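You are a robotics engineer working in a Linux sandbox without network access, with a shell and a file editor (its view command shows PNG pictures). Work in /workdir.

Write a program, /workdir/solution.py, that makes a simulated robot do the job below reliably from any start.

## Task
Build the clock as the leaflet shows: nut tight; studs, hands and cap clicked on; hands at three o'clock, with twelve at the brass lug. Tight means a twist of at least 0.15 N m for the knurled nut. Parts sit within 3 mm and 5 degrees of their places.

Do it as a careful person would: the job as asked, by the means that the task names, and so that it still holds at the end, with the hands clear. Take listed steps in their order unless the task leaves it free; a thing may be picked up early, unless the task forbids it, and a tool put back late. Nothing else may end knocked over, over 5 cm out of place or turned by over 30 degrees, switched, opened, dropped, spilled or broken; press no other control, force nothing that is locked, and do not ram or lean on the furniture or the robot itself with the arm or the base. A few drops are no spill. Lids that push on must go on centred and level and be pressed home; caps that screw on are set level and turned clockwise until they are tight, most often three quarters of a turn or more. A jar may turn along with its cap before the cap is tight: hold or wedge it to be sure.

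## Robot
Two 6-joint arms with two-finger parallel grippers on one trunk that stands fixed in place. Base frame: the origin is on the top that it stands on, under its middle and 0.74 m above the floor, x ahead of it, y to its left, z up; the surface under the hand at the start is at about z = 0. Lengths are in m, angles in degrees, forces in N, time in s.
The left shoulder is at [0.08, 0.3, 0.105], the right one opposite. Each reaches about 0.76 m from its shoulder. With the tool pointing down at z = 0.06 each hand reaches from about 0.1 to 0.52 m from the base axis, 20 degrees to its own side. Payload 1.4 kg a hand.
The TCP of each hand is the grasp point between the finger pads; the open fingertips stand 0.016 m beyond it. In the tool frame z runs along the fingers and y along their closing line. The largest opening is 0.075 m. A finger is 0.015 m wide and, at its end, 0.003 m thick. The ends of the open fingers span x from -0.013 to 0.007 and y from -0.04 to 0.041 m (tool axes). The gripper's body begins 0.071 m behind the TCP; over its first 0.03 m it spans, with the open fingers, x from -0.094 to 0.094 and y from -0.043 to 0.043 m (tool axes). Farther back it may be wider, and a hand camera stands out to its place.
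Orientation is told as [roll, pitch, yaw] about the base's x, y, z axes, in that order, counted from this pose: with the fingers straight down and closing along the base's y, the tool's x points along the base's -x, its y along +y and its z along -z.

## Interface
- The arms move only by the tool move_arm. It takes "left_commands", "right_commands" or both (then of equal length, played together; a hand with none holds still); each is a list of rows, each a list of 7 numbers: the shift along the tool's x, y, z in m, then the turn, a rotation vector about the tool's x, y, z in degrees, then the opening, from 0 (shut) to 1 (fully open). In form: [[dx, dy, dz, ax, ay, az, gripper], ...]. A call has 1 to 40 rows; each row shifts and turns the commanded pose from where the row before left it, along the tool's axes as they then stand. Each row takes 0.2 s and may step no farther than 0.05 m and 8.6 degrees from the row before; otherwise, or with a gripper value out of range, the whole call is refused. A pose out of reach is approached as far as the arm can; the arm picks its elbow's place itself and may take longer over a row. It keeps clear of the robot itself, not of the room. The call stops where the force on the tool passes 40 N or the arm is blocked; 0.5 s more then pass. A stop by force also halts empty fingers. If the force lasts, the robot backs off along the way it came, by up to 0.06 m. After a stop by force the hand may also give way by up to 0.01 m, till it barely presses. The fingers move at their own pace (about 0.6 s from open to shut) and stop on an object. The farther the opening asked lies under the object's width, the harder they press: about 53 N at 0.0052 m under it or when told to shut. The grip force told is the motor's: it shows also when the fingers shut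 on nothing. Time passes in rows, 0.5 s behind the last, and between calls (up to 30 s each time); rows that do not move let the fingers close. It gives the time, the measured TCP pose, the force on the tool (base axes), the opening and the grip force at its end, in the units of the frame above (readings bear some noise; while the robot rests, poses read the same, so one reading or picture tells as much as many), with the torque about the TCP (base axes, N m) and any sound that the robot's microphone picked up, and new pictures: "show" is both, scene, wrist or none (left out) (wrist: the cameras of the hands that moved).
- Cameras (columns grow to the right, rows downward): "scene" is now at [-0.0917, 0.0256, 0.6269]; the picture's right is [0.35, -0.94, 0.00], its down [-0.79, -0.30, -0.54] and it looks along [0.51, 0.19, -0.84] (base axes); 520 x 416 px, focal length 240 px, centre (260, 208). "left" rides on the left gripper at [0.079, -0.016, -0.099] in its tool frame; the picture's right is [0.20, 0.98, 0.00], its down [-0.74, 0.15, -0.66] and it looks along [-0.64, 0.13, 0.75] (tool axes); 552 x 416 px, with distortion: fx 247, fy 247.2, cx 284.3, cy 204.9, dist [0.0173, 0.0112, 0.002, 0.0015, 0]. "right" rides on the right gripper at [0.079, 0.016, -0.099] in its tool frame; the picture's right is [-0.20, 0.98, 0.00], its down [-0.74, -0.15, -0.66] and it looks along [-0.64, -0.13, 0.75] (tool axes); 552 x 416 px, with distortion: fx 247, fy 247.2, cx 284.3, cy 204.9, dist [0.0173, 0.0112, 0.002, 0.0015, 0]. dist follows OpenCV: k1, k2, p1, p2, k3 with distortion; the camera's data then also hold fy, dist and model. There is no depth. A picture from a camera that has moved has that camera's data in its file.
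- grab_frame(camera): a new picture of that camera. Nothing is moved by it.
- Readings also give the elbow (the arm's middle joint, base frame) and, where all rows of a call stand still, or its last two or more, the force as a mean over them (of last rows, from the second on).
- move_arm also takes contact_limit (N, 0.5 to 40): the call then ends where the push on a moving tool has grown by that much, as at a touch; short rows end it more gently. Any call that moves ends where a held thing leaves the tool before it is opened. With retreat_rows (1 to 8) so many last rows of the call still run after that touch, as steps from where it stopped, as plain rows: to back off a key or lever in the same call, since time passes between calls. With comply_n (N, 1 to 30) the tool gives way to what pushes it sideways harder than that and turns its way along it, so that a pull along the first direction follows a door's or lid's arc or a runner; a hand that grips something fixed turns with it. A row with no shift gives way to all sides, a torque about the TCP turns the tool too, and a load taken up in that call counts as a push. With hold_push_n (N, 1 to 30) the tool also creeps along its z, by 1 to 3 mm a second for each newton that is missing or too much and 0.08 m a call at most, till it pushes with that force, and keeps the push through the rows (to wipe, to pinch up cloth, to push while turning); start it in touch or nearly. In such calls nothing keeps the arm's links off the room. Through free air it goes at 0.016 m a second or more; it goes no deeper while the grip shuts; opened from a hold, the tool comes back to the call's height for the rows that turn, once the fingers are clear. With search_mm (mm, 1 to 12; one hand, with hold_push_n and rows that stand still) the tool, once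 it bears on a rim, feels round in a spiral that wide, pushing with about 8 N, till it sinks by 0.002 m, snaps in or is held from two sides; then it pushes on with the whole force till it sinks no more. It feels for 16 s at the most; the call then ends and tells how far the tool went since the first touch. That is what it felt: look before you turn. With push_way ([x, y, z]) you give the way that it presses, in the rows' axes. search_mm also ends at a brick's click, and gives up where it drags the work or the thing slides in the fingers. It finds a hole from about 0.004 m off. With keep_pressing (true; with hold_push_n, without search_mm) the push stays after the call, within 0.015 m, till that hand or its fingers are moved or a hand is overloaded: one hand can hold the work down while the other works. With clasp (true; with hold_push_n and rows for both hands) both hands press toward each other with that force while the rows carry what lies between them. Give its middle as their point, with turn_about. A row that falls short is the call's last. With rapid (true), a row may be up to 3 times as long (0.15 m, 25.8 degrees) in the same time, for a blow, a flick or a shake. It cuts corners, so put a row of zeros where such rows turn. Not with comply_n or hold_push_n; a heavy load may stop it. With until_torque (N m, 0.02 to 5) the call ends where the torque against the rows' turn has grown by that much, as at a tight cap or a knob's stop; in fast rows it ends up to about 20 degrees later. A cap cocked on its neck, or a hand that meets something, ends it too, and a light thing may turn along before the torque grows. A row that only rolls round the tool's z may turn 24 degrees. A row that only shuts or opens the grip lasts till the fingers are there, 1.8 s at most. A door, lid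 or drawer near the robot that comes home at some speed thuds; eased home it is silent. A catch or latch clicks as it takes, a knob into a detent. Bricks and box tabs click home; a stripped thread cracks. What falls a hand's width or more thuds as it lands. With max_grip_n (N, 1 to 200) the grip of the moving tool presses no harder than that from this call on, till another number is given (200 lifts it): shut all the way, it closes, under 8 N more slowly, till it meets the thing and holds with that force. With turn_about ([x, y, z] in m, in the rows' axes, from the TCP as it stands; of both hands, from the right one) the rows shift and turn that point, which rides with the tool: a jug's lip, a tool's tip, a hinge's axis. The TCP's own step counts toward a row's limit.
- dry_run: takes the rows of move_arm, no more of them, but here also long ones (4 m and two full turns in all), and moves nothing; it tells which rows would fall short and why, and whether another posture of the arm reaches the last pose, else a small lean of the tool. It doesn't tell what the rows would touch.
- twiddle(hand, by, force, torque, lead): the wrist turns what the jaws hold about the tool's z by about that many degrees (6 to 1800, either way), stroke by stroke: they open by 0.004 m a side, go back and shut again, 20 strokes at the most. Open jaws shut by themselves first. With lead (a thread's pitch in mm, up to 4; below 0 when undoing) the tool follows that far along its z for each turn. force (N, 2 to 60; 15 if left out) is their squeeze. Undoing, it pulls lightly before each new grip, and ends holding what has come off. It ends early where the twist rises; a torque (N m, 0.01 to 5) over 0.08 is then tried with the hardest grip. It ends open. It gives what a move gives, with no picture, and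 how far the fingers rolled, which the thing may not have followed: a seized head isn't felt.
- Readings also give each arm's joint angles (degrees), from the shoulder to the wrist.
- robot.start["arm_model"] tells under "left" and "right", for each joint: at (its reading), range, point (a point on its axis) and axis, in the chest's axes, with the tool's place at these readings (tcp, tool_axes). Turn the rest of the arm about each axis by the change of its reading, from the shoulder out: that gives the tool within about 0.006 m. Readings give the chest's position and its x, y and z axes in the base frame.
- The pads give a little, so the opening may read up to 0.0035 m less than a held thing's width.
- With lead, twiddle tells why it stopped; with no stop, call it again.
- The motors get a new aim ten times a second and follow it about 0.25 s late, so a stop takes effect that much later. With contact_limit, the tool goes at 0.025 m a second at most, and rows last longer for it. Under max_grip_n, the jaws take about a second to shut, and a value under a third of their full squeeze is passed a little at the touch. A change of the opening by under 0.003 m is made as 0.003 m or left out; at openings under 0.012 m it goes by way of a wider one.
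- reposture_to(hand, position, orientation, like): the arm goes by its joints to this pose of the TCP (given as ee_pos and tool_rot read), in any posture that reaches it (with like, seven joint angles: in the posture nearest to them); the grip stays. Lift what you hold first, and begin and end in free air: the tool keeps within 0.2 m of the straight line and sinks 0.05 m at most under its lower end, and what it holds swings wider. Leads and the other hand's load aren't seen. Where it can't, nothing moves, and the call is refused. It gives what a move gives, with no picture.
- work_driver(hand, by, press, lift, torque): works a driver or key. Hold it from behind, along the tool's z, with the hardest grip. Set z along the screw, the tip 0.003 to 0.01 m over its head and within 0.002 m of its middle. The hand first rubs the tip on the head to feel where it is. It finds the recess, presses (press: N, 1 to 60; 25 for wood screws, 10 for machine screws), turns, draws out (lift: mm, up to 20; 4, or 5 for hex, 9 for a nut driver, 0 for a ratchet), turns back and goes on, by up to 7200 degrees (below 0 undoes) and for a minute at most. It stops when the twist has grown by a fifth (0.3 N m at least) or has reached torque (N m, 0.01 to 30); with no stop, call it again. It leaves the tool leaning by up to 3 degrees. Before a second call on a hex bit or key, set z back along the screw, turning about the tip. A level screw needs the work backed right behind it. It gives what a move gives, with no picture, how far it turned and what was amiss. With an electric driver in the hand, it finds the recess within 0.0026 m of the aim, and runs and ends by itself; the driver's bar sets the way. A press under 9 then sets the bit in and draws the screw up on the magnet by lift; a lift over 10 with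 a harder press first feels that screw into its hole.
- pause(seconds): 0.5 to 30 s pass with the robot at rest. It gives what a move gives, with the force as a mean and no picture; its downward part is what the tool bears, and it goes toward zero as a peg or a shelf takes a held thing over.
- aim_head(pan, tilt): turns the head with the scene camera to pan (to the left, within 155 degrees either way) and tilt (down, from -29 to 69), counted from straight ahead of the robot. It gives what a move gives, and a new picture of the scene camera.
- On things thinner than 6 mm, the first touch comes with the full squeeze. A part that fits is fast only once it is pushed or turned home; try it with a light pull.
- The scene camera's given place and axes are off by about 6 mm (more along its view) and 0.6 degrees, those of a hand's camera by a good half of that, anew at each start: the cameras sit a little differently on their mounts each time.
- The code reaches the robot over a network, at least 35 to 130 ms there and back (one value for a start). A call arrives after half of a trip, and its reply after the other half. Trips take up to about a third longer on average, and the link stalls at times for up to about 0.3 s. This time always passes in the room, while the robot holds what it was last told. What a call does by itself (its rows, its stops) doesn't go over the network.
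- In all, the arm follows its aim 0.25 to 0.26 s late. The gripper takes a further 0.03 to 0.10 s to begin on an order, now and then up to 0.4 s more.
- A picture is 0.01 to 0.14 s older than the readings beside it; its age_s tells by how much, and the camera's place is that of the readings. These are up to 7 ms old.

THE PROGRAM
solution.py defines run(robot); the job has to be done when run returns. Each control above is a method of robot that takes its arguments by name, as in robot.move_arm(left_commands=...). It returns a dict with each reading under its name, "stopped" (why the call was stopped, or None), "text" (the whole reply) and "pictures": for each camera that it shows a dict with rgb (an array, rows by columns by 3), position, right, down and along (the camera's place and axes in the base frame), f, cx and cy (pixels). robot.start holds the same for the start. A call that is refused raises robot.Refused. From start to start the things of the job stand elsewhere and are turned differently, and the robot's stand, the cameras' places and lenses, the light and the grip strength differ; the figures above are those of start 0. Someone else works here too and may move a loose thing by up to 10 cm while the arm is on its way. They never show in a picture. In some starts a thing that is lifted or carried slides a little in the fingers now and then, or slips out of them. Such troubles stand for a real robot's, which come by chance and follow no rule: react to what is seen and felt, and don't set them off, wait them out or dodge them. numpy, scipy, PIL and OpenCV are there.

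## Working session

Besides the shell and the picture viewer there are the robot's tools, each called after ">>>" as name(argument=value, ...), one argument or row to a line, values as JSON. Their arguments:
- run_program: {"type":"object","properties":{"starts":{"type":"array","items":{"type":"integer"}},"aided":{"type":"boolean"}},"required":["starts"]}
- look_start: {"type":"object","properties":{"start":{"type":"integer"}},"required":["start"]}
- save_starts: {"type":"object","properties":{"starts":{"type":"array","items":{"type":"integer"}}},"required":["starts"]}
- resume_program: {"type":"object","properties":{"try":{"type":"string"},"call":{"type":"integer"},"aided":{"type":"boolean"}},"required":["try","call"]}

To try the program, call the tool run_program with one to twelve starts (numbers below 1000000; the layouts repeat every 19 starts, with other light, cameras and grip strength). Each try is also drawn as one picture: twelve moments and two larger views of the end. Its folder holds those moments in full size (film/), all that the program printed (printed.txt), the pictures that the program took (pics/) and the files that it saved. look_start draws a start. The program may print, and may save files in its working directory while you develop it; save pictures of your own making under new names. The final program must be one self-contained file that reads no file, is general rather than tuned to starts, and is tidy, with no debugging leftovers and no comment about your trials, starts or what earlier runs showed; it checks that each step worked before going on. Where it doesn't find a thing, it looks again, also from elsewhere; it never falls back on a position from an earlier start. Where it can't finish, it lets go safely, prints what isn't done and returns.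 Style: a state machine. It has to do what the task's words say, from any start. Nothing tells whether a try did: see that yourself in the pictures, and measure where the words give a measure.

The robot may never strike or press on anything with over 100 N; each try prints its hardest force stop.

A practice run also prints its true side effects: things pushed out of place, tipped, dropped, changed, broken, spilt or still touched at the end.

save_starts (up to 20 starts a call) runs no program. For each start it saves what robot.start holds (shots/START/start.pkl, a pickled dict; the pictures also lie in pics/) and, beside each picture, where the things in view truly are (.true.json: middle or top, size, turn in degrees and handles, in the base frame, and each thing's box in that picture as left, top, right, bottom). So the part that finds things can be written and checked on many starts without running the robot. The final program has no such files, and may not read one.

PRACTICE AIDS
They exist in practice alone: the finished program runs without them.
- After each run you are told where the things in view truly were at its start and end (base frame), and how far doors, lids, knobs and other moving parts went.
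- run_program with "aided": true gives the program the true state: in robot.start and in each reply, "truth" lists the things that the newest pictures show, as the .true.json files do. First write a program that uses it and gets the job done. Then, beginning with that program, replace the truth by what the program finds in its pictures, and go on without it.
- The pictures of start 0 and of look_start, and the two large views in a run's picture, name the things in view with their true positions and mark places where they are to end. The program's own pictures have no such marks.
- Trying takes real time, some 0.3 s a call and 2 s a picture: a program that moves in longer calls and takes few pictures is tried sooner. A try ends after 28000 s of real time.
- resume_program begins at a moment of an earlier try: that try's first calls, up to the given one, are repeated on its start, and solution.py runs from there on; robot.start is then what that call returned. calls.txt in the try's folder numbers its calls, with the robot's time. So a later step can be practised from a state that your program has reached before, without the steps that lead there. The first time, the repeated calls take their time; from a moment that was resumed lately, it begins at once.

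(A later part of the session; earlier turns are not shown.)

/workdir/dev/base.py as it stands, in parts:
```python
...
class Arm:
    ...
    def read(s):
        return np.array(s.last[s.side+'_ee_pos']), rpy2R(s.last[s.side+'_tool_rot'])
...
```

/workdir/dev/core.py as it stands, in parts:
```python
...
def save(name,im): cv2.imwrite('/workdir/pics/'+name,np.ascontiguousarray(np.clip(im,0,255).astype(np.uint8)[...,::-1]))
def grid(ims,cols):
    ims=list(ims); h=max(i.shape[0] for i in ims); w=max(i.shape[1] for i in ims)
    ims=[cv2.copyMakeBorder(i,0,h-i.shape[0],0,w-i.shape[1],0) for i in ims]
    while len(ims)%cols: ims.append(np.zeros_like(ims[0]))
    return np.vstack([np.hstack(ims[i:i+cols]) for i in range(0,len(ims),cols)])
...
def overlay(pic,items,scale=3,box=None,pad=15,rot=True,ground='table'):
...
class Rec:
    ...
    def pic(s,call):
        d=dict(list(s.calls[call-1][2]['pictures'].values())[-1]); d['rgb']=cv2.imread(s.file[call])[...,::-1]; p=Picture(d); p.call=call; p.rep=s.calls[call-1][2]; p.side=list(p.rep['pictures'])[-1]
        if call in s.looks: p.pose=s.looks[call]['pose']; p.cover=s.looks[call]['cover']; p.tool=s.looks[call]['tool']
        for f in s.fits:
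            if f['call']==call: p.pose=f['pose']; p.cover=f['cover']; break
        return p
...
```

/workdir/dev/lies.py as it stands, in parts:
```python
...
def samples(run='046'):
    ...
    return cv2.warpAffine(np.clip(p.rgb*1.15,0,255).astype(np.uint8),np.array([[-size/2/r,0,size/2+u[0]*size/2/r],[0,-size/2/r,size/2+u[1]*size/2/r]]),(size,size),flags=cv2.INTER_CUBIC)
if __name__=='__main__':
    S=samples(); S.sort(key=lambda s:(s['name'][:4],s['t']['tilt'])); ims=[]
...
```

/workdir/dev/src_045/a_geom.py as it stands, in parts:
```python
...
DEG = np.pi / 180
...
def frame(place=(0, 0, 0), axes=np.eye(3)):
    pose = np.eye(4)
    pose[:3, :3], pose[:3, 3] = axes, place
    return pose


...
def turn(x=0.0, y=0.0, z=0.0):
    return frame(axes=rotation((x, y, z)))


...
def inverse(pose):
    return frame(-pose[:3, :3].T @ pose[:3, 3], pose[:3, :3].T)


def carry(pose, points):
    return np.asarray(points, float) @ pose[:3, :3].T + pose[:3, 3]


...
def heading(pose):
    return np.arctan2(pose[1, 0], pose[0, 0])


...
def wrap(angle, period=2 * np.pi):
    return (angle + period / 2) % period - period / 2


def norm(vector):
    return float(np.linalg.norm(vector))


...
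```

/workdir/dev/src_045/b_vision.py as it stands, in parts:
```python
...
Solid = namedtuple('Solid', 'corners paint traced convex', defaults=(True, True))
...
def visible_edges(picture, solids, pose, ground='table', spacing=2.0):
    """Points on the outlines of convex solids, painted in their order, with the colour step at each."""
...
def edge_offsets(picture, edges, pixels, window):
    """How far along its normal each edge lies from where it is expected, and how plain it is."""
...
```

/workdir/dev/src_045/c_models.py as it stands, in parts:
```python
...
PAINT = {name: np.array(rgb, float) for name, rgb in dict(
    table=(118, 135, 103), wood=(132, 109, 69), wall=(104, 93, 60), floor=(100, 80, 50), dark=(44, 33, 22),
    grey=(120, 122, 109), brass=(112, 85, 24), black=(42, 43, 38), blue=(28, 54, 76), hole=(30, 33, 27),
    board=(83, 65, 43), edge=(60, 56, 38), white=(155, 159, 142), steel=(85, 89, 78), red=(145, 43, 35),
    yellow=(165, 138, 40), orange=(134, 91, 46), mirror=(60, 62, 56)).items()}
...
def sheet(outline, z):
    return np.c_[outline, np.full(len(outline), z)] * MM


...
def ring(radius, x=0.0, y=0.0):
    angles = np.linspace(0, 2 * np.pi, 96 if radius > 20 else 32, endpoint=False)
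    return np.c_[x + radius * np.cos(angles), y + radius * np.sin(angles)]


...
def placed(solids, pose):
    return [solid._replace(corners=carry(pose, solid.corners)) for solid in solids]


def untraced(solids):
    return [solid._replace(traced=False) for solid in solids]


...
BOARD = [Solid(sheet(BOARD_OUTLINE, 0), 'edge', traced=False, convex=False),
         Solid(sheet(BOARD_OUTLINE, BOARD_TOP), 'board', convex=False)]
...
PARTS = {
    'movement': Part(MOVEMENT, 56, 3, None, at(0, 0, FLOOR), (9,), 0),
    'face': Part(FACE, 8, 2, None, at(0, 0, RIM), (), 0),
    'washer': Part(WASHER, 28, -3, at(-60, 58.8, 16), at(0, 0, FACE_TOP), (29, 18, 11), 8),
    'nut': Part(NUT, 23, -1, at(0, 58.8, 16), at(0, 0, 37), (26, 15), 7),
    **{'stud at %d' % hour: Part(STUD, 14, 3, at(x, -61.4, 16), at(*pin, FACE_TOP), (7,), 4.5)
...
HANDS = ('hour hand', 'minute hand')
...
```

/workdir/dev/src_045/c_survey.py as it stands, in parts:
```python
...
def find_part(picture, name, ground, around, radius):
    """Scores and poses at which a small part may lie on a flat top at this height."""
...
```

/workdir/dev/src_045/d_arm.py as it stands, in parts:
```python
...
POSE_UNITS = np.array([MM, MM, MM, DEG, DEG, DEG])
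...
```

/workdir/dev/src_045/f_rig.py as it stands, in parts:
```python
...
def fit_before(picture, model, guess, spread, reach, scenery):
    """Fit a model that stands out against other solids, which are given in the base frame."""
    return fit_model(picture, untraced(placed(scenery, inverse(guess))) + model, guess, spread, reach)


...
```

View /workdir/pics/a.png

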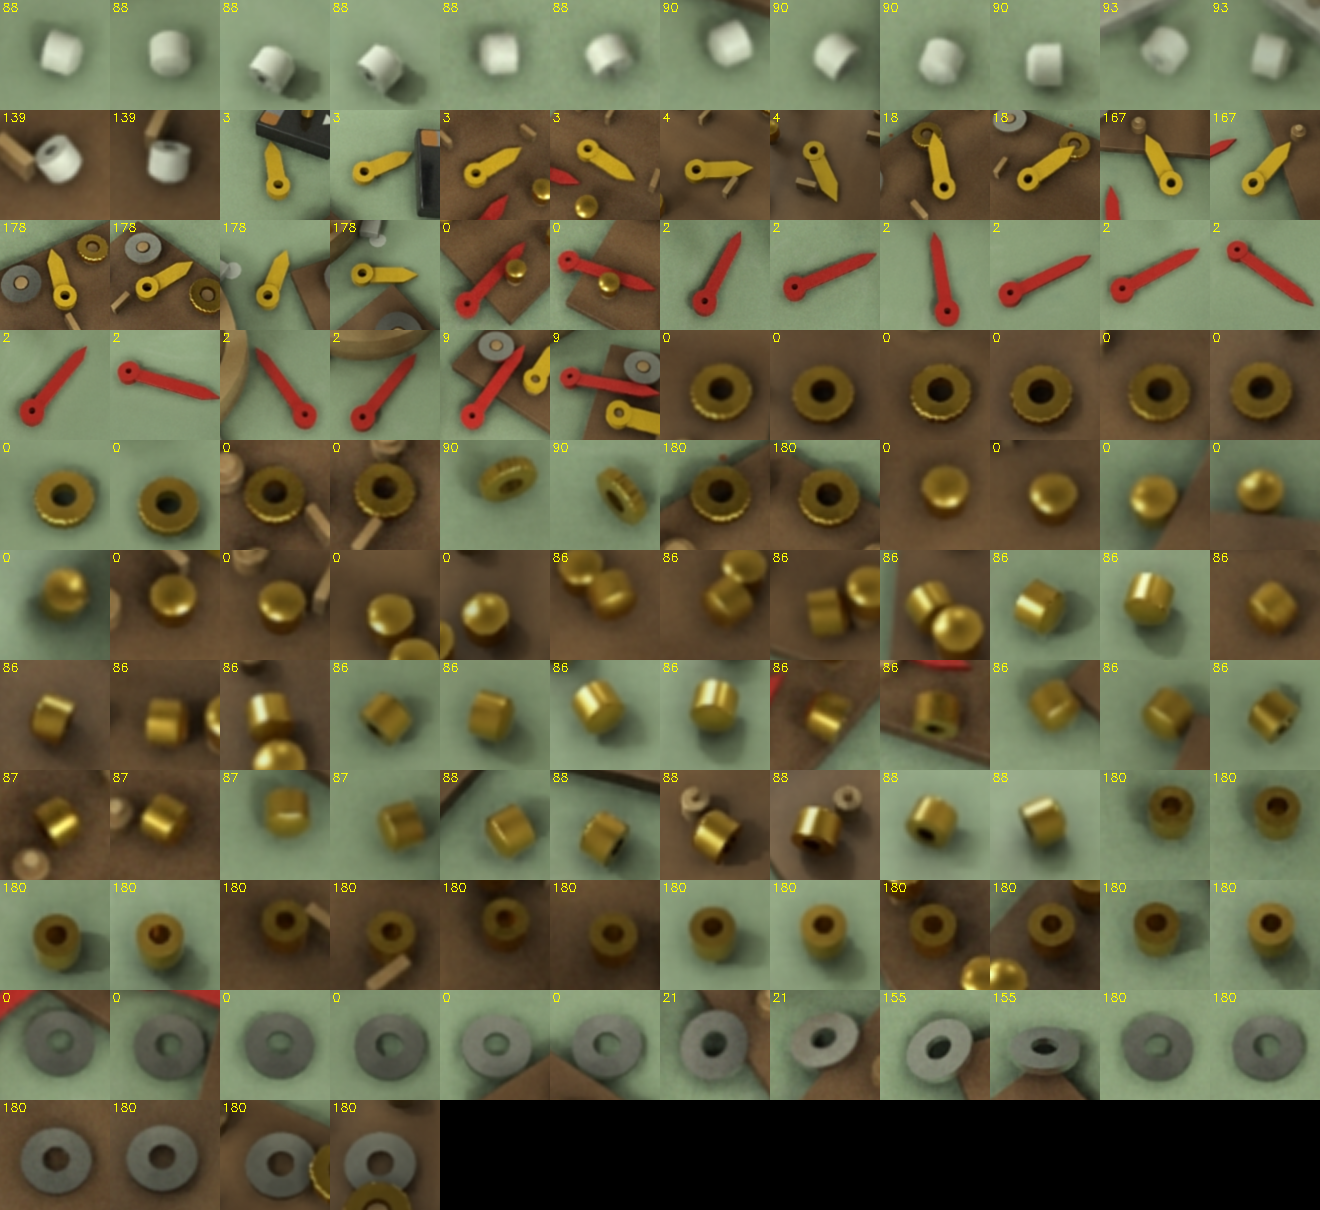

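```bash
cd /workdir/dev; cat > t43.py <<'EOF'
from lies import *
import time
from multiprocessing import Pool
S=samples(); pairs=[S[i:i+2] for i in range(0,len(S),2)]
pairs=[p for p in pairs if len(p)==2 and p[0]['t']==p[1]['t']]
pairs.sort(key=lambda p:(p[0]['name'][:4],p[0]['t']['tilt']))
BORE={'stud':3.1,'cap':2.3}
def hyps(name,yaw):
    if name in HANDS: return [(yaw,t) for t in (3,-10,-20,13)]
    ring_=np.arange(0,360,15)*DEG
    if name=='washer': return [(0,0)]+[(y,22) for y in ring_[::2]]
    if name=='nut': return [(0,0)]+[(y,22) for y in ring_[::2]]+[(y,90) for y in ring_[:12]]
    return [(0,0),(0,180)]+[(y,88) for y in ring_]
def lying(name,point,yaw,tip):
    att=turn(z=yaw)@turn(y=tip*DEG); corners=np.vstack([s.corners for s in PARTS[name].model])
    mid=carry(att,(0,0,corners[:,2].max()/2))
    return frame(point-(*mid[:2],carry(att,corners)[:,2].min()))@att
def model_for(name,pic,pose):
    m=PARTS[name].model; k=name.split()[0]
    if k in BORE:
        ray=pic.pose[:3,3]-pose[:3,3]
        if -pose[:3,2]@ray/norm(ray)>0.2: m=m+[Solid(sheet(ring(BORE[k]),0),'bore' if k=='stud' else 'steel')]
    return m
PAINT['bore']=np.array([50,36,12.])
def one(pair):
    name=pair[0]['name']; rig=pair[0]['job'].rig; g=pair[0]['ground']; c=np.r_[pair[0]['t']['centre'][:2],g]
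    found=find_part(pair[0]['pic'],name,g,c,0.04 if name in HANDS else 0.012); sc,place=found[0]
    H=hyps(name,heading(place)); sc_=np.zeros((len(H),2)); poses=[]
    scen=placed(BOARD,rig.places['board'])
    for i,(y,t) in enumerate(H):
        pose=lying(name,np.r_[place[:2,3],g],y,t); row=[]
        for j,s in enumerate(pair):
            lev=frame(pose[:3,3]); m=placed(model_for(name,s['pic'],pose),inverse(lev)@pose)
            f=fit_before(s['pic'],m,lev,np.array([8,8,.3,.1,.1,6 if name in HANDS else .1])*POSE_UNITS,10,scen)
            e=visible_edges(s['pic'],untraced(placed(scen,inverse(f.pose)))+m,f.pose)
            if e is None: row.append((m,f.pose)); continue
            o,pl=edge_offsets(s['pic'],e,e.pixels,1.5)
            sc_[i,j]=SCORE(f,o,pl); row.append((m,f.pose))
        poses.append(row)
    tot=sc_.sum(1); b=tot.argmax(); tilts=np.array([h[1] for h in H])
    best={t:round(float(tot[tilts==t].max()),1) for t in dict.fromkeys(tilts.tolist())}
    ims=[]
    for s,(m,p) in zip(pair,poses[b]):
        im=overlay(s['pic'],[(untraced(placed(scen,inverse(p)))+m,p)],4,pad=8); ims.append(cv2.resize(im,(110,110),interpolation=cv2.INTER_AREA))
    cv2.putText(ims[0],'%d>%d'%(pair[0]['t']['tilt'],H[b][1]),(2,11),0,0.4,(255,255,0),1)
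    flip=[tot[i] for i,(y,t) in enumerate(H) if t==H[b][1] and abs(wrap(y-H[b][0]))>2]
    return '%s %s spot %.2f true %d -> %d yaw %d (views %s) %s flip %s'%(pair[0]['run'],name[:6],sc,pair[0]['t']['tilt'],H[b][1],H[b][0]/DEG,[(int(round(H[k][0]/DEG)),H[k][1]) for k in sc_.argmax(0)],best,round(max(flip,default=0),1)),ims
def SCORE(f,o,pl): return float(np.sum(np.minimum(1.5*pl,1)*np.exp(-0.5*(o/0.6)**2)-0.3))
if __name__=='__main__':
    t=time.time()
    with Pool(8) as P: out=P.map(one,pairs)
    for l,_ in out: print(l)
    save('a.png',grid([i for _,ims in out for i in ims],12)); print(time.time()-t)
EOF
nproc; python t43.py
```

```text
2
73 cap spot 0.86 true 88 -> 88 yaw 210 (views [(300, 88), (210, 88)]) {0: 25.3, 180: 19.1, 88: 26.4} flip 21.2
71 cap spot 0.88 true 90 -> 88 yaw 150 (views [(150, 88), (60, 88)]) {0: 13.5, 180: 8.0, 88: 23.1} flip 16.9
73 hour h spot 0.82 true 167 -> -10 yaw -30 (views [(-30, -10), (-30, -10)]) {3: 54.0, -10: 81.0, -20: 58.1, 13: 46.0} flip 0
72 hour h spot 0.82 true 178 -> 3 yaw -30 (views [(-30, 3), (-30, 3)]) {3: 69.5, -10: 38.5, -20: 26.7, 13: 43.5} flip 0
72 minute spot 0.73 true 2 -> 3 yaw -90 (views [(-90, 3), (-90, 3)]) {3: 122.7, -10: 95.7, -20: 65.7, 13: 83.7} flip 0
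73 minute spot 0.67 true 2 -> 3 yaw -50 (views [(-50, 3), (-50, 3)]) {3: 136.0, -10: 89.5, -20: 60.5, 13: 70.7} flip 0
71 minute spot 0.73 true 9 -> 3 yaw 110 (views [(110, 3), (110, 13)]) {3: 32.7, -10: 26.8, -20: 22.5, 13: 30.4} flip 0
71 nut spot 0.79 true 0 -> 0 yaw 0 (views [(0, 0), (0, 0)]) {0: 49.7, 22: 44.5, 90: 3.2} flip 0
72 nut spot 0.76 true 0 -> 22 yaw 239 (views [(180, 22), (240, 22)]) {0: 35.7, 22: 45.4, 90: 5.1} flip 37.6
73 nut spot 0.80 true 0 -> 22 yaw 239 (views [(240, 22), (270, 22)]) {0: 45.5, 22: 48.2, 90: 2.9} flip 33.1
71 stud a spot 0.86 true 0 -> 0 yaw 0 (views [(0, 0), (225, 88)]) {0: 31.7, 180: 28.0, 88: 22.2} flip 0
73 stud a spot 0.88 true 0 -> 88 yaw 270 (views [(270, 88), (330, 88)]) {0: 18.0, 180: 13.8, 88: 21.5} flip 13.9
82 stud a spot 0.71 true 0 -> 0 yaw 0 (views [(0, 0), (0, 0)]) {0: 20.3, 180: 17.8, 88: 18.8} flip 0
71 stud a spot 0.71 true 86 -> 88 yaw 150 (views [(150, 88), (150, 88)]) {0: 13.6, 180: 10.8, 88: 30.3} flip 23.2
71 stud a spot 0.63 true 86 -> 88 yaw 315 (views [(315, 88), (225, 88)]) {0: 3.4, 180: -3.0, 88: 22.7} flip 17.1
72 stud a spot 0.76 true 86 -> 88 yaw 300 (views [(300, 88), (300, 88)]) {0: 8.4, 180: 1.1, 88: 28.0} flip 22.9
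73 stud a spot 0.91 true 86 -> 88 yaw 180 (views [(180, 88), (180, 88)]) {0: 9.5, 180: 10.4, 88: 34.6} flip 28.1
73 stud a spot 0.81 true 86 -> 88 yaw 300 (views [(300, 88), (300, 88)]) {0: 11.8, 180: 4.2, 88: 25.3} flip 18.5
82 stud a spot 0.88 true 87 -> 88 yaw 135 (views [(135, 88), (135, 88)]) {0: 19.3, 180: 17.7, 88: 36.2} flip 28.6
72 stud a spot 0.89 true 88 -> 88 yaw 150 (views [(150, 88), (150, 88)]) {0: 11.1, 180: 7.0, 88: 33.0} flip 22.5
72 stud a spot 0.74 true 180 -> 180 yaw 0 (views [(0, 180), (0, 180)]) {0: 27.1, 180: 47.2, 88: 20.1} flip 0
72 stud a spot 0.73 true 180 -> 180 yaw 0 (views [(0, 180), (0, 180)]) {0: 24.5, 180: 38.5, 88: 17.8} flip 0
71 washer spot 0.82 true 0 -> 22 yaw 59 (views [(150, 22), (30, 22)]) {0: 5.0, 22: 12.8} flip 10.0
73 washer spot 0.78 true 0 -> 22 yaw 180 (views [(150, 22), (210, 22)]) {0: 20.2, 22: 26.9} flip 14.2
72 washer spot 0.06 true 155 -> 22 yaw 90 (views [(330, 22), (90, 22)]) {0: -3.1, 22: 6.4} flip 0.9
6.392117023468018
```

View /workdir/pics/a.png

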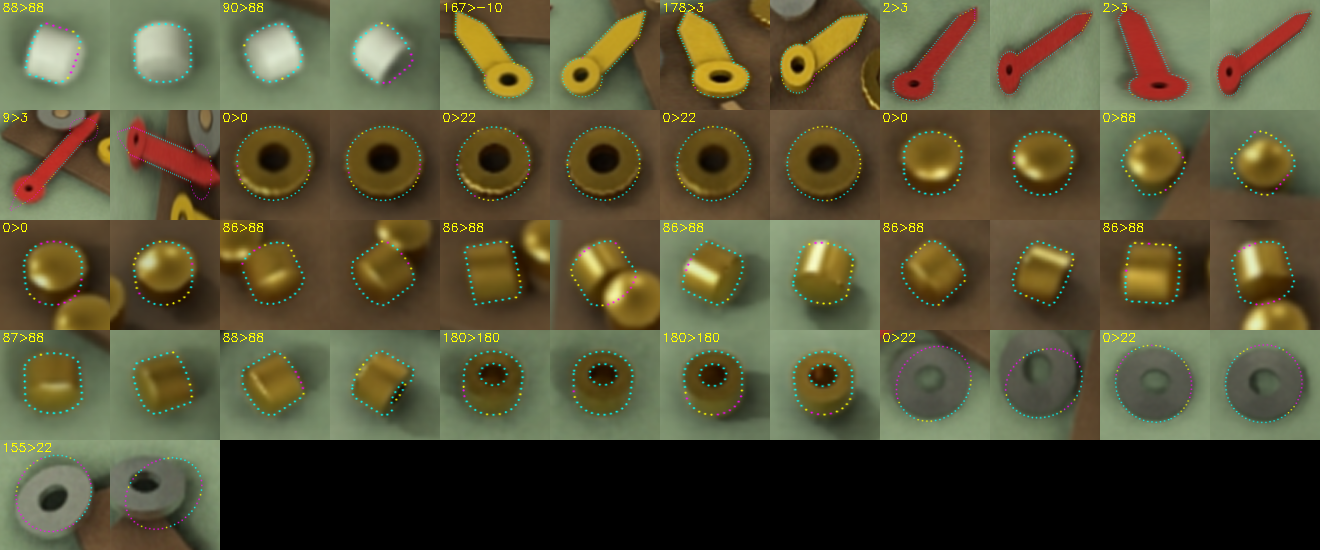

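```bash
cd /workdir && ls && wc -l src/*.py && diff -r src dev/src_045 && echo same && cat dev/final.py
```

```text
dev
pics
runs
shots
solution.py
src
start0
  108 src/a_geom.py
  208 src/b_vision.py
  150 src/c_models.py
   65 src/c_survey.py
  386 src/d_arm.py
  247 src/e_bench.py
  210 src/f_rig.py
  614 src/g_job.py
 1988 total
same
import re,glob,ast,sys
text=''.join(open(f).read() for f in sorted(glob.glob('/workdir/src/*.py')))
tree=ast.parse(text); drop=set()
for n in ast.walk(tree):
    if isinstance(n,ast.Expr) and isinstance(n.value,ast.Call) and getattr(n.value.func,'id','') in ('log','log_arm','log_state','log_loss'):
        drop|=set(range(n.lineno,n.end_lineno+1))
text=''.join(l for i,l in enumerate(text.splitlines(True),1) if i not in drop)
text=re.sub(r'\n{4,}','\n\n\n',text); text=re.sub(r'\n+(# -{20})',r'\n\n\n\1',text)
tree=ast.parse(text)
open(sys.argv[1] if len(sys.argv)>1 else '/workdir/solution.py','w').write(text)
for i,l in enumerate(text.splitlines(),1):
    if len(l)>120: print('long',i,len(l),l.strip()[:70])
words=re.findall(r'[A-Za-z_][A-Za-z_0-9]*',text)
names={n.name for n in ast.walk(tree) if isinstance(n,(ast.FunctionDef,ast.ClassDef))}|{n.id for n in ast.walk(tree) if isinstance(n,ast.Name)}|{a.arg for n in ast.walk(tree) if isinstance(n,ast.arguments) for a in n.args}|{n.attr for n in ast.walk(tree) if isinstance(n,ast.Attribute) and isinstance(n.ctx,ast.Store)}
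import builtins
print('once:',[n for n in sorted(names) if words.count(n)==1 and not hasattr(builtins,n) and n.upper() not in words])
for f in ast.walk(tree):
    if isinstance(f,ast.FunctionDef):
        st={n.id for n in ast.walk(f) if isinstance(n,ast.Name) and isinstance(n.ctx,ast.Store)}|{a.arg for a in f.args.args}
        ld={n.id for n in ast.walk(f) if isinstance(n,ast.Name) and isinstance(n.ctx,ast.Load)}
        if st-ld-{'_','self'}: print('unused in',f.name,st-ld-{'_','self'})
print(len(text.splitlines()),'lines')
```

```bash
cd /workdir && cat src/g_job.py
```

```text
# ---------------------------------------------------------------- the job

PANS = (10, -15, 35)


class State(Enum):
    SURVEY = auto()
    CALIBRATE = auto()
    CHOOSE = auto()
    FIND = auto()
    SEARCH = auto()
    PICK = auto()
    HAND_OVER = auto()
    SET_ON = auto()
    LET_GO = auto()
    TIGHTEN = auto()
    POINT_HAND = auto()
    SNAP = auto()
    PRESS = auto()
    LIFT_FACE = auto()
    LAY_FACE = auto()
    CHECK_FACE = auto()
    NUDGE_FACE = auto()
    INSPECT = auto()
    RECOVER = auto()
    GIVE_UP = auto()
    FINISH = auto()
    END = auto()


def spiral(pitch, count):
    """Evenly spread places round a middle, the nearest first."""
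    index = np.arange(count)
    return pitch * 0.55 * np.sqrt(index)[:, None] * np.c_[np.cos(2.4 * index), np.sin(2.4 * index)]


class Job:
    """The state machine. Each state is a method that returns the next state, or raises a Setback."""

    def __init__(self, robot):
        self.robot, self.rig = robot, Rig(robot)
        self.likely = {}
        self.name = None
        self.arm = self.rig.left
        self.held = None
        self.width = 0.0
        self.whereabouts = None
        self.target = None
        self.setbacks = []

    @property
    def part(self):
        return PARTS[self.name]

    def run(self, state=State.SURVEY):
        while state is not State.END:
            log_state(self, state)
            try:
                state = getattr(self, state.name.lower())()
            except (Setback, self.robot.Refused) as setback:
                log('SETBACK', self.name, setback)
                self.setbacks.append(str(setback))
                state = {State.GIVE_UP: State.FINISH, State.FINISH: State.END}.get(state, State.RECOVER)
        missing = [name for name in PARTS if name not in self.rig.fitted]
        if missing:
            print('Not fitted: %s.' % ', '.join(missing))
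            print('What went wrong: %s.' % '; '.join(dict.fromkeys(self.setbacks)))
        else:
            print('The clock is built.')

    # -- getting to know the bench

    def survey(self):
        for pan in PANS:
            self.likely = self.rig.scan(pan)
            if all(self.likely[name] for name in ('case', 'board', 'face', 'movement')):
                self.rig.places.update({name: poses[0] for name, poses in self.likely.items() if poses})
                self.rig.places['stand'] = self.rig.places['face'] @ at(0, 0, -STAND_TOP)
                return State.CALIBRATE
        raise Setback('the case, the board, the face and the movement are not all in sight')

    def calibrate(self):
        rig = self.rig
        views = [(0, 0.1, 0), (70, 0.08, 0.02), (-70, 0.08, 0.02), (0, 0.065, 0.02)]
        for arm, name in ((rig.left, 'case'), (rig.right, 'board')):
            pictures = rig.walk_round(arm, name, views)
            rig.identify(arm, name, pictures)
            if rig.study(arm, name, pictures) < 2:
                raise Setback('the views of the %s do not agree' % name)
        for arm, name in ((rig.right, 'case'), (rig.left, 'board')):
            rig.study(arm, name, rig.walk_round(arm, name, [(0, 0.1, 0.02)]))
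            if arm.side not in rig.fingers_seen:
                raise Setback('the %s camera does not show the fingers' % arm.side)
        rig.places.update({name: rig.places['board'] @ part.stock for name, part in PARTS.items()
                           if part.stock is not None})
        return State.CHOOSE

    def choose(self):
        self.name = next((name for name in PARTS if name not in self.rig.fitted), None)
        self.setbacks, self.rig.left.clicked = [], False
        if self.name is None:
            return State.FINISH
        return State.FIND if self.part.stock is None else State.PICK

    def find(self):
        rig = self.rig
        for guess in self.likely[self.name][:3]:
            for picture in rig.views(guess[:3, 3], 0.09):
                if self.name == 'face':
                    fit = fit_face(picture, frame(guess[:3, 3]), LYING * 2, 45, 45)
                else:
                    fit = fit_movement(picture, guess)
                log('find', self.name, fit.quality, pp(fit.pose), near(self.name, fit.pose))
                if fit.quality < 0.6:
                    continue
                if self.name == 'face':
                    rig.places['face'] = levelled(fit.pose)
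                    return State.LIFT_FACE
                self.arm, self.target, rig.places['movement'] = rig.left, rig.case @ self.part.seat, fit.pose
                off = difference(self.target, fit.pose)
                return State.INSPECT if norm(off[:3]) < 4 * MM and norm(off[3:]) < 4 * DEG else State.PICK
        raise Setback('the %s is not to be found' % self.name)

    def search(self):
        """Look for a small part that has gone astray: on its seat, on its peg, then all round."""
        rig, name = self.rig, self.name
        seat, stock = rig.case @ self.part.seat, rig.places['board'] @ self.part.stock
        rig.places.pop(name, None)
        if norm((self.whereabouts - seat[:3, 3])[:2]) < 0.05:
            if any(rig.see_seated(picture, name) is not None for picture in rig.views(seat[:3, 3], 0.1)):
                self.arm, self.target, self.width = rig.left, seat, self.part.width * MM
                return {'washer': State.INSPECT, 'nut': State.TIGHTEN}.get(name, State.PRESS)
        place = None
        if norm((self.whereabouts - stock[:3, 3])[:2]) < 0.03:
            for picture in rig.views(stock[:3, 3], 0.075):
                place = rig.see_part(picture, name, stock, 14, 0.55)
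        place = rig.search(name, self.whereabouts) if place is None else frame(stock[:3, 3], place[:3, :3])
        if place is None:
            raise Setback('the %s is not to be found' % name)
        rig.places[name] = place
        return State.PICK

    # -- taking parts to the case

    def pick(self):
        rig, name, place = self.rig, self.name, self.rig.places[self.name]
        self.whereabouts, ground = place[:3, 3], rig.ground(place[:3, 3])
        arm, grasp, self.target = rig.plan_pick(name)
        by_spindle = name == 'movement' and self.target is not None
        self.arm, self.width = arm, (9.5 if by_spindle else self.part.width) * MM

        def see(picture, guess, reach):
            found = rig.see_part(picture, name, guess, reach)
            if found is None:
                raise Setback('the %s is not where it lay' % name)
            return found

        rig.park(rig.other(arm))
        arm.set_grip(self.width + GRIP_ROOM + 0.003 * (name == 'movement'), wait=False)
        rig.travel(arm, shift(z=0.05 if name == 'movement' else 0.035) @ place @ grasp)
        picture = arm.look()
        board = rig.see_board(picture) if ground == BOARD_TOP * MM else None
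        expected = place if board is None else levelled(board @ inverse(rig.places['board']) @ place)
        place = see(picture, expected, 35 if board is None else 14)
        if norm((place - expected)[:2, 3]) > 0.02 or abs(difference(expected, place)[5]) > 10 * DEG:
            raise Setback('the %s has been moved' % name)
        if not arm.settle(shift(z=0.014) @ place @ grasp, 3 * MM):
            raise Setback('the fingers do not get over the %s' % name)
        ground += (place - rig.places[name])[2, 3]
        if not by_spindle and arm.touch(shift(z=ground + 0.004 - arm.lowest(place @ grasp)) @ place @ grasp, 0.024):
            log('  ground off', (arm.lowest(arm.tool) - ground) / MM)
            place = see(arm.look(), shift(z=arm.lowest(arm.tool) - ground + 0.5 * MM) @ place, 16)
            ground = arm.lowest(arm.tool)
        arm.lower(shift(z=max(0, ground - arm.lowest(place @ grasp))) @ place @ grasp, (4,))
        self.held = inverse(arm.tool) @ see(arm.look(), place, 6)
        self.held[1, 3] = 0
        for squeeze in (GENTLE_SQUEEZE, FULL_SQUEEZE):
            arm.set_grip(0, squeeze=squeeze)
            log_arm(arm, 'grip')
            if not arm.holds(self.width):
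                raise Setback('the fingers did not close on the %s' % name)
        gripped = rig.see_part(arm.look(), name, arm.tool @ self.held, 6, 0.8 if name == 'cap' else 0.6)
        if gripped is not None:
            self.held = inverse(arm.tool) @ gripped
        log('held', pp(self.held))
        del rig.places[name]
        arm.glide(shift(z=0.02) @ arm.tool, pace=0.008, rest=0)
        return State.SET_ON if self.target is None else State.HAND_OVER

    def check_grip(self):
        if not self.arm.holds(self.width):
            raise Setback('the %s has slipped out of the fingers' % self.name)

    def hang(self):
        """How far the held part reaches below the fingertips."""
        return max(0.0, tip_of(self.arm.tool)[2] - (self.arm.tool @ self.held)[2, 3])

    def release(self, width, rise=0.035):
        self.arm.glide(self.arm.tool, rest=0)
        self.arm.set_grip(width)
        self.held = None
        self.arm.rise(rise)

    def put_down(self, place):
        arm, tool = self.arm, place @ inverse(self.held)
        tool = shift(z=max(0, -arm.lowest(tool))) @ tool
        self.rig.travel(arm, shift(z=0.014) @ tool, self.hang())
        arm.correct(shift(z=0.014) @ tool)
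        self.check_grip()
        arm.touch(shift(z=0.002) @ tool, 0.022)
        log_arm(arm, 'put')
        self.release(arm.opening + 0.018, 0.045)

    def hand_over(self):
        self.put_down(self.target)
        self.rig.places[self.name] = resting(self.name, self.target)
        return State.PICK

    def sight(self):
        """Look at the held part and the clock together: the picture, the clock's fit, and whether the part slid."""
        self.check_grip()
        picture = self.arm.look()
        case = self.rig.see_clock(picture, placed(self.part.model, self.arm.tool @ self.held))
        return picture, case, self.check_hold(picture, placed(clock(self.rig.fitted), case.pose))

    def check_hold(self, picture, scenery):
        """See whether the part has slid in the fingers, and if so, where to."""
        tool, model = self.arm.tool, placed(self.part.model, self.held)
        steady = fit_before(picture, model, tool, STEADY, 0, scenery)
        spread, turns = SLID, [(0, 0)]
        if self.name in POINTED:
            spread, turns = SLID_AND_TURNED, [(0, 0), (-7, 0), (7, 0)]
            if steady.quality < 0.7:
                turns += [(0, side * yaw) for yaw in (5, 10, 15, 20, 25) for side in (-1, 1)]
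        fits = [fit_before(picture, model, tool @ turn(0, *np.radians(each)), spread, 12, scenery) for each in turns]
        fit = max(fits, key=lambda each: each.quality + 0.05 * (each is fits[0]))
        log('in hand', steady.quality, fit.quality, fit.count, difference(tool, fit.pose) / POSE_UNITS, near(self.name, fit.pose @ self.held))
        slid = fit.quality - steady.quality > np.clip(0.65 - steady.quality, 0.15, 0.4)
        if slid:
            log('  SLID')
            self.held = inverse(tool) @ fit.pose @ self.held
        return slid

    def pin_down(self, picture, ledge):
        """The part rests on a ledge: so it is where its line of sight meets that height."""
        pose = self.arm.tool @ self.held
        ray = pose[:3, 3] - picture.pose[:3, 3]
        self.held = inverse(self.arm.tool) @ frame(ray * (ledge - self.height()) * MM / ray[2]) @ pose
        log('  held', pp(self.held))

    def above_seat(self, height, offset=(0, 0)):
        """The tool pose that holds the part this many mm above its seat."""
        return shift(*offset, height * MM) @ self.target @ inverse(self.held)

    def height(self):
        return ((self.arm.tool @ self.held)[2, 3] - self.target[2, 3]) / MM

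    def aim_at(self, seat, share=1.0):
        """Move the target toward a seat as a picture has shown it."""
        turned = wrap(heading(seat) - heading(self.target)) if self.name in POINTED else 0.0
        self.target = frame(share * (seat - self.target)[:3, 3]) @ self.target @ turn(z=share * turned)

    def set_on(self):
        rig, arm, part = self.rig, self.arm, self.part
        self.target = rig.case @ part.seat
        if self.name not in POINTED:
            facing = heading(inverse(self.held) @ frame(axes=TOOL_DOWN))
            self.target = frame(self.target[:3, 3]) @ turn(z=arm.bearing(self.target[:3, 3]) - facing)
        rig.travel(arm, self.above_seat(part.ledges[0] + 17), self.hang())
        self.whereabouts = self.target[:3, 3]
        picture, case, _ = self.sight()
        seat = rig.seat_by_picture(picture, self.name, case.pose, placed(part.model, arm.tool @ self.held))
        rig.follow_case(picture, case)
        self.aim_at(arm.camera_at(picture.joints, arm.errors) @ inverse(picture.pose) @ case.pose @ seat)
        if part.probe:
            self.probe(seat)
        self.thread_on(seat)
        return {'movement': State.LET_GO, 'washer': State.LET_GO, 'nut': State.TIGHTEN,
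                'hour hand': State.POINT_HAND, 'minute hand': State.POINT_HAND}.get(self.name, State.SNAP)

    def probe(self, seat):
        """Rest the part beside its way in. Its height is then known, so that a picture tells just where it is."""
        arm, ledge = self.arm, self.part.ledges[0]
        for side in (1, -1):
            aside = side * self.part.probe * MM * arm.tool[:2, 1]
            arm.lower(self.above_seat(ledge + 6, aside), (3,), 1.2 * MM)
            if arm.touch(self.above_seat(ledge, aside), 0.014) and -1.5 < self.height() - ledge < 5.5:
                log('  probed', self.height() - ledge)
                picture, case, _ = self.sight()
                self.aim_at(case.pose @ seat)
                return self.pin_down(picture, ledge)
            log('  PROBE MISSED', self.height() - ledge)
            arm.glide(self.above_seat(ledge + 9, aside), pace=0.005)
        raise Setback('the %s does not come to rest where it should' % self.name)

    def thread_on(self, seat):
        """Lower the part past its ledges. Where it catches, aim better, and at where the way in is likeliest now."""
        ledges, aim, gain = list(self.part.ledges), np.zeros(2), 0.7
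        spots = spiral(0.3 * MM, 400)
        odds = (1 + (np.linalg.norm(spots, axis=1) / (0.9 * MM)) ** 2) ** -2
        for _ in range(14 if self.part.probe else 30):
            spot = spots[odds.argmax()]
            while self.passes(ledges[0], aim + spot):
                del ledges[0]
                if not ledges:
                    return
            miss = (self.arm.tool @ self.held - self.target)[:2, 3] - spot
            picture, case, slid = self.sight()
            if slid and self.part.probe:
                self.pin_down(picture, ledges[0])
            seen = case.pose @ seat
            caught = (self.arm.tool @ self.held - seen)[:2, 3]
            log('  caught', caught / MM, 'spot', spot / MM, 'miss', miss / MM, 'aim', aim / MM)
            for place, share in ((caught, 0.75), (spot, 0.2)):
                odds *= 1 - share * np.exp(-0.5 * (np.linalg.norm(spots - place, axis=1) / (0.45 * MM)) ** 2)
            seen[2, 3] = self.target[2, 3]
            self.aim_at(seen, 0.5)
            aim, gain = np.clip(aim - gain * miss, -9 * MM, 9 * MM), 0.45
        raise Setback('the %s does not go on' % self.name)

    def passes(self, ledge, offset):
        """Come down gently on a ledge from above; tells whether the part has gone past it."""
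        self.arm.glide(self.above_seat(ledge + 7, offset), pace=0.01, rest=0)
        for depth in (5, 8, 11):
            self.arm.glide(self.above_seat(ledge - depth, offset), pace=0.003, rest=0)
            log('  peck', ledge, 'h', self.height() - ledge, 'at', (self.arm.tool @ self.held - self.target)[:2, 3] / MM, self.arm.reply['left_force'])
            if self.height() < ledge - min(3.0, 0.4 * ledge):
                return True
            if self.height() > ledge - 0.8 and self.arm.borne > 2:
                break
        return False

    # -- making parts fast

    def let_go(self):
        self.arm.glide(self.above_seat(-3 - min(0, self.part.hold)), pace=0.003)
        log('  seated', self.height())
        self.release((self.part.width + 12) * MM)
        return State.INSPECT

    def tighten(self):
        """Run the nut down stroke by stroke, with the fingertips just clear of the washer, and twist it tight."""
        arm, axis = self.arm, self.target[:3, 3] + 3 * MM * UP

        def tool(angle):
            return upright(axis, arm.bearing(axis) + angle * DEG)

        def roll():
            return wrap(heading(arm.tool @ frame(axes=TOOL_DOWN)) - arm.bearing(axis)) / DEG

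        def wind_back():
            arm.glide(arm.tool, rest=0)
            arm.set_grip(0.036)
            arm.glide(*map(tool, np.linspace(roll(), 100, 14)[1:]), rest=0)
            arm.settle(tool(100), MM)

        if self.held is None:
            arm.set_grip(0.036)
            self.rig.travel(arm, shift(z=0.035) @ tool(0))
            arm.lower(tool(0), within=MM)
        else:
            arm.glide(self.above_seat(3), pace=0.003)
            log('  nut at', self.height())
        self.held = None
        wind_back()
        if not arm.touch(shift(z=-0.002) @ tool(100), 0.016):
            raise Setback('the fingers do not feel the face beside the nut')
        axis[2] = tip_of(arm.tool)[2] + 5 * MM
        log('  axis', axis / MM)
        arm.glide(shift(z=0.002) @ tool(100), pace=0.005, rest=0)
        arm.settle(tool(100), MM)
        friction = [0.0]
        for _ in range(20):
            arm.set_grip(0, squeeze=GENTLE_SQUEEZE)
            log_arm(arm, 'nut grip')
            if not arm.holds(self.width):
                axis[2] += MM * np.sign(arm.opening - self.width)
            elif arm.glide(*map(tool, np.linspace(100, -95, 26)[1:]), push=2.5, until_torque=0.2,
                           max_grip_n=FULL_SQUEEZE):
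                friction.append(arm.twist)
                log_arm(arm, 'stroke')
            else:
                for angle in np.arange(roll() - 2, max(roll() - 45, -112), -3):
                    arm.glide(tool(angle))
                    log_arm(arm, 'twist')
                    if arm.twist - np.median(friction) > 0.27:
                        self.release(0.04)
                        return State.INSPECT
            wind_back()
        raise Setback('the nut does not get tight')

    def push_home(self, tool, forces):
        """Press harder and harder until a click is heard."""
        for force in forces:
            self.arm.glide(tool, push=force, pace=0.005)
            log('  push', force, (tip_of(self.arm.tool) - tip_of(tool)) / MM, self.arm.reply['left_force'], self.arm.clicked)
            if self.arm.clicked:
                return True
        return False

    def point_hand(self):
        """Turn a hand that sits loose on its spindle until it points right: once it has clicked on, it is fast."""
        arm = self.arm
        for _ in range(6):
            self.aim_at(self.sight()[1].pose @ self.part.seat)
            off = difference(self.target, arm.tool @ self.held)
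            log('  pointing', off / POSE_UNITS)
            if abs(off[5]) < 1.2 * DEG:
                return State.SNAP
            tool = self.above_seat(self.height(), (arm.tool @ self.held - self.target)[:2, 3])
            arm.correct(tool)
            arm.glide(tool, pace=0.003)
        raise Setback('the %s does not point where it should' % self.name)

    def snap(self):
        offset = (self.arm.tool @ self.held - self.target)[:2, 3]
        tool, self.held = self.above_seat(0, offset), None
        clicked = self.push_home(tool, (8, 13, 18, 22))
        self.release((self.part.width + 14) * MM, 0.02)
        return State.INSPECT if clicked else State.PRESS

    def press(self):
        arm = self.arm
        top = max(solid.corners[:, 2].max() for solid in self.part.model)
        tool = upright(self.target[:3, 3] + (top + MM) * UP, heading(arm.tool @ frame(axes=TOOL_DOWN)))
        arm.set_grip(0.0095 if self.name in HANDS else 0)
        arm.lower(shift(z=0.005) @ tool, (6,))
        clicked = self.push_home(tool, (10, 20, 26, 31, 35))
        arm.glide(shift(z=0.015) @ tool)
        if not clicked:
            raise Setback('the %s does not click on' % self.name)
        return State.INSPECT

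    # -- the face

    def lift_face(self):
        rig = self.rig
        arm, side, yaw, dip, laid = rig.plan_face(len(self.setbacks))
        self.arm, self.width, face = arm, 8 * MM, rig.places['face']
        rig.park(rig.other(arm))
        arm.set_grip(0.032, wait=False)
        rig.travel(arm, shift(z=0.07) @ rim_pinch(face, yaw, dip, side) @ shift(z=-0.035), 0.03)
        offsets = np.array(list(product(range(-16, 17, 8), range(-16, 17, 8), (-6, 0, 6)))) * MM
        fit = recognise(arm.look(), FACE, [frame(offset) @ face for offset in offsets], UNSURE, 6)
        log('face by holder', fit.quality, fit.count, difference(face, fit.pose) / POSE_UNITS)
        if fit.quality < 0.42:
            raise Setback('the face is not where it lay')
        pinch = rim_pinch(fit.pose, yaw, dip, side)
        arm.glide(pinch @ shift(z=-0.035), rest=0)
        arm.correct(pinch @ shift(z=-0.035))
        arm.glide(pinch, pace=0.008)
        log('at rim', difference(pinch, arm.tool) / POSE_UNITS)
        if norm(difference(pinch, arm.tool)[:3]) > 0.008:
            arm.glide(pinch @ shift(z=-0.035), pace=0.008)
            raise Setback('the fingers do not get to the rim of the face')
        raised = rim_raised(fit.pose, yaw, dip, side)
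        arm.glide(shift(z=0.008) @ pinch, rest=0)
        arm.set_grip(0.018, wait=False)
        arm.glide(raised, pace=0.004)
        arm.set_grip(0)
        arm.glide(shift(z=0.06) @ raised, pace=0.008)
        log_arm(arm, 'lifted')
        if not arm.holds(self.width):
            raise Setback('the fingers did not close on the face')
        self.held = inverse(sideways((0, 0, 0), yaw, 0, side)) @ frame(0.069 * level(yaw) - 0.004 * UP, face[:3, :3])
        self.target = laid
        arm.load = (1.4, self.held[:3, 3])
        del rig.places['face']
        return State.LAY_FACE

    def lay_face(self):
        rig, arm, laid = self.rig, self.arm, self.target
        watcher, middle = rig.other(arm), rig.case[:3, 3]
        side = np.sign(arm.tool[2, 1])
        square = heading(sideways((0, 0, 0), laid, 0, side) @ self.held)

        def tool(height):
            return (frame(middle + height * UP) @ turn(*(LAYING_DIP * level(laid + np.pi / 2))) @ turn(z=square)
                    @ inverse(self.held))

        rig.travel(arm, tool(0.09), 0.04)
        watcher.set_grip(FULL_OPENING, wait=False)
        rig.travel(watcher, rig.watching(watcher, middle), 0.075)
        spread, reach = UNSURE, 30
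        for height in (0.072, 0.066, 0.06, 0.056, LAYING_HEIGHT):
            fit = fit_face(watcher.look(), arm.tool @ self.held, spread, reach)
            log('face held', difference(arm.tool @ self.held, fit.pose) / POSE_UNITS, pp(inverse(rig.case) @ fit.pose))
            if fit.quality < 0.5:
                raise Setback('the face is not to be seen in the fingers')
            self.held, spread, reach = inverse(arm.tool) @ fit.pose, [2, 2, 1, 1, 1, 2] * POSE_UNITS, 6
            twist = wrap(heading(rig.case) - heading(fit.pose), np.pi / 2)
            square = heading(fit.pose) + twist * (abs(twist) < 7 * DEG)
            if height > LAYING_HEIGHT:
                arm.lower(tool(height), (10, 4) if height > 0.07 else (0,))
        arm.glide(tool(LAYING_HEIGHT), pace=0.003)
        log('laid', pp(inverse(rig.case) @ arm.tool @ self.held))
        self.release_face()
        rig.park(arm)
        return State.CHECK_FACE

    def release_face(self):
        arm = self.arm
        arm.load, self.held = (0.0, np.zeros(3)), None
        arm.set_grip(0.03)
        arm.glide(arm.tool @ shift(z=-0.035), pace=0.005)
        arm.rise(0.06)

    def check_face(self):
        rig = self.rig
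        rig.places.pop('face', None)
        for picture in rig.views(rig.case[:3, 3], 0.1, (0, 60)):
            fit = max((fit_face(picture, rig.case @ at(0, 0, height), UNSURE, 20, 45) for height in (RIM, PIN_TOP)),
                      key=lambda each: each.quality)
            log('face lies', pp(inverse(rig.case) @ fit.pose))
            if fit.quality > 0.5:
                rig.places['face'] = fit.pose
                if fit.pose[2, 3] < (RIM + 4) * MM:
                    del rig.places['face']
                    rig.fitted.append('face')
                    return State.CHOOSE
        raise Setback('the face has not gone down over the pins')

    def nudge_face(self):
        """Push a face that hangs on the spindle or the pins by its rim, to the middle and round, so that it drops."""
        rig, face = self.rig, self.rig.places['face']
        yaw = np.arctan2(*(face - rig.case)[1::-1, 3])
        turned = wrap(heading(rig.case) - heading(face), np.pi / 2)
        middle = np.r_[rig.case[:2, 3], carry(face, 0.085 * level(yaw - heading(face)))[2] + 2 * MM]
        outside = middle + 0.1 * level(yaw)
        way = [outside + 0.03 * UP, outside, middle + 0.088 * level(yaw), middle + 0.085 * level(yaw + 1.5 * turned)]
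        self.arm, (above, beside, *pushes) = rig.plan_push(way, yaw)
        log('nudge', self.arm.side, yaw / DEG, turned / DEG, (face - rig.case)[:2, 3] / MM)
        rig.park(rig.other(self.arm))
        self.arm.set_grip(0, wait=False)
        rig.travel(self.arm, above)
        self.arm.lower(beside, within=MM)
        self.arm.glide(*pushes, pace=0.002)
        log_arm(self.arm, 'pushed')
        self.arm.glide(beside, above, pace=0.008)
        return State.CHECK_FACE

    # -- checking

    def inspect(self):
        rig, arm = self.rig, self.arm
        arm.set_grip(0.05, wait=False)
        arm.rise(0.09 - tip_of(arm.tool)[2])
        for picture in chain([arm.look()], rig.views(self.target[:3, 3], 0.1, (60, -60))):
            off = rig.see_seated(picture, self.name)
            if off is not None and norm(off[:2]) < 2.5 * MM and abs(off[5]) * (self.name in POINTED) < 4 * DEG:
                rig.places.pop(self.name, None)
                rig.fitted.append(self.name)
                return State.CHOOSE
        raise Setback('the %s does not sit at its place' % self.name)

    # -- when things go wrong

    def back_off(self):
        """Open the fingers and take them out of the way."""
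        if tilt(self.arm.tool) < 130 * DEG:
            self.release_face()
        else:
            self.release(max(self.arm.opening, self.width) + 0.012, 0.045)

    def recover(self):
        rig, arm, name = self.rig, self.arm, self.name
        log_arm(arm, 'recover')
        if len(self.setbacks) > 6:
            return State.GIVE_UP
        if name is None:
            return State.SURVEY
        if self.held is not None and arm.holds(self.width):
            rig.places.pop(name, None)
            arm.rise(0.045)
            if name == 'face':
                return State.LAY_FACE
            self.target = rig.handover_place(arm, name, inverse(self.held))
            return State.SET_ON if self.target is None else State.HAND_OVER
        if self.held is not None:
            self.whereabouts = tip_of(arm.tool)
        log_loss(self)
        self.back_off()
        if self.part.stock is not None:
            return State.SEARCH
        if name == 'face' and name in rig.places and norm((rig.places[name] - rig.case)[:2, 3]) < 0.01:
            return State.NUDGE_FACE
        self.likely = rig.scan(PANS[(len(self.setbacks) - 1) % len(PANS)])
        return State.FIND

    def give_up(self):
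        """Put down what is held, and leave the clock as it is."""
        rig, arm = self.rig, self.arm
        if self.held is None or not arm.holds(self.width):
            self.back_off()
        elif self.name == 'face':
            tool = frame(rig.places['stand'][:3, 3] + STAND_TOP * MM * UP - (arm.tool @ self.held)[:3, 3]) @ arm.tool
            rig.travel(arm, shift(z=0.03) @ tool, 0.04)
            arm.touch(shift(z=0.02) @ tool, 0.03)
            self.release_face()
        else:
            arm.rise(0.045)
            self.put_down(frame(next(rig.free_spots(self.name)), (arm.tool @ self.held)[:3, :3]))
        return State.FINISH

    def finish(self):
        for arm in (self.rig.left, self.rig.right):
            self.rig.park(arm)
        return State.END


def run(robot):
    Job(robot).run()
```

```bash
cd /workdir && python dev/final.py && python -c "import ast;ast.parse(open('solution.py').read())" && grep -n "log\b\|log(\|truth\|near(\|pp(" solution.py | head
```

```text
once: []
1940 lines
129:        tint = np.log(pixels[:, [0, 2]] / pixels[:, [1]])
193:    lighter = np.clip(np.log(inner.sum() / outer.sum()), -1, 1)
473:    red, blue, light = np.log(rgb[..., 0] / rgb[..., 1]), np.log(rgb[..., 2] / rgb[..., 1]), rgb.mean(2)
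```

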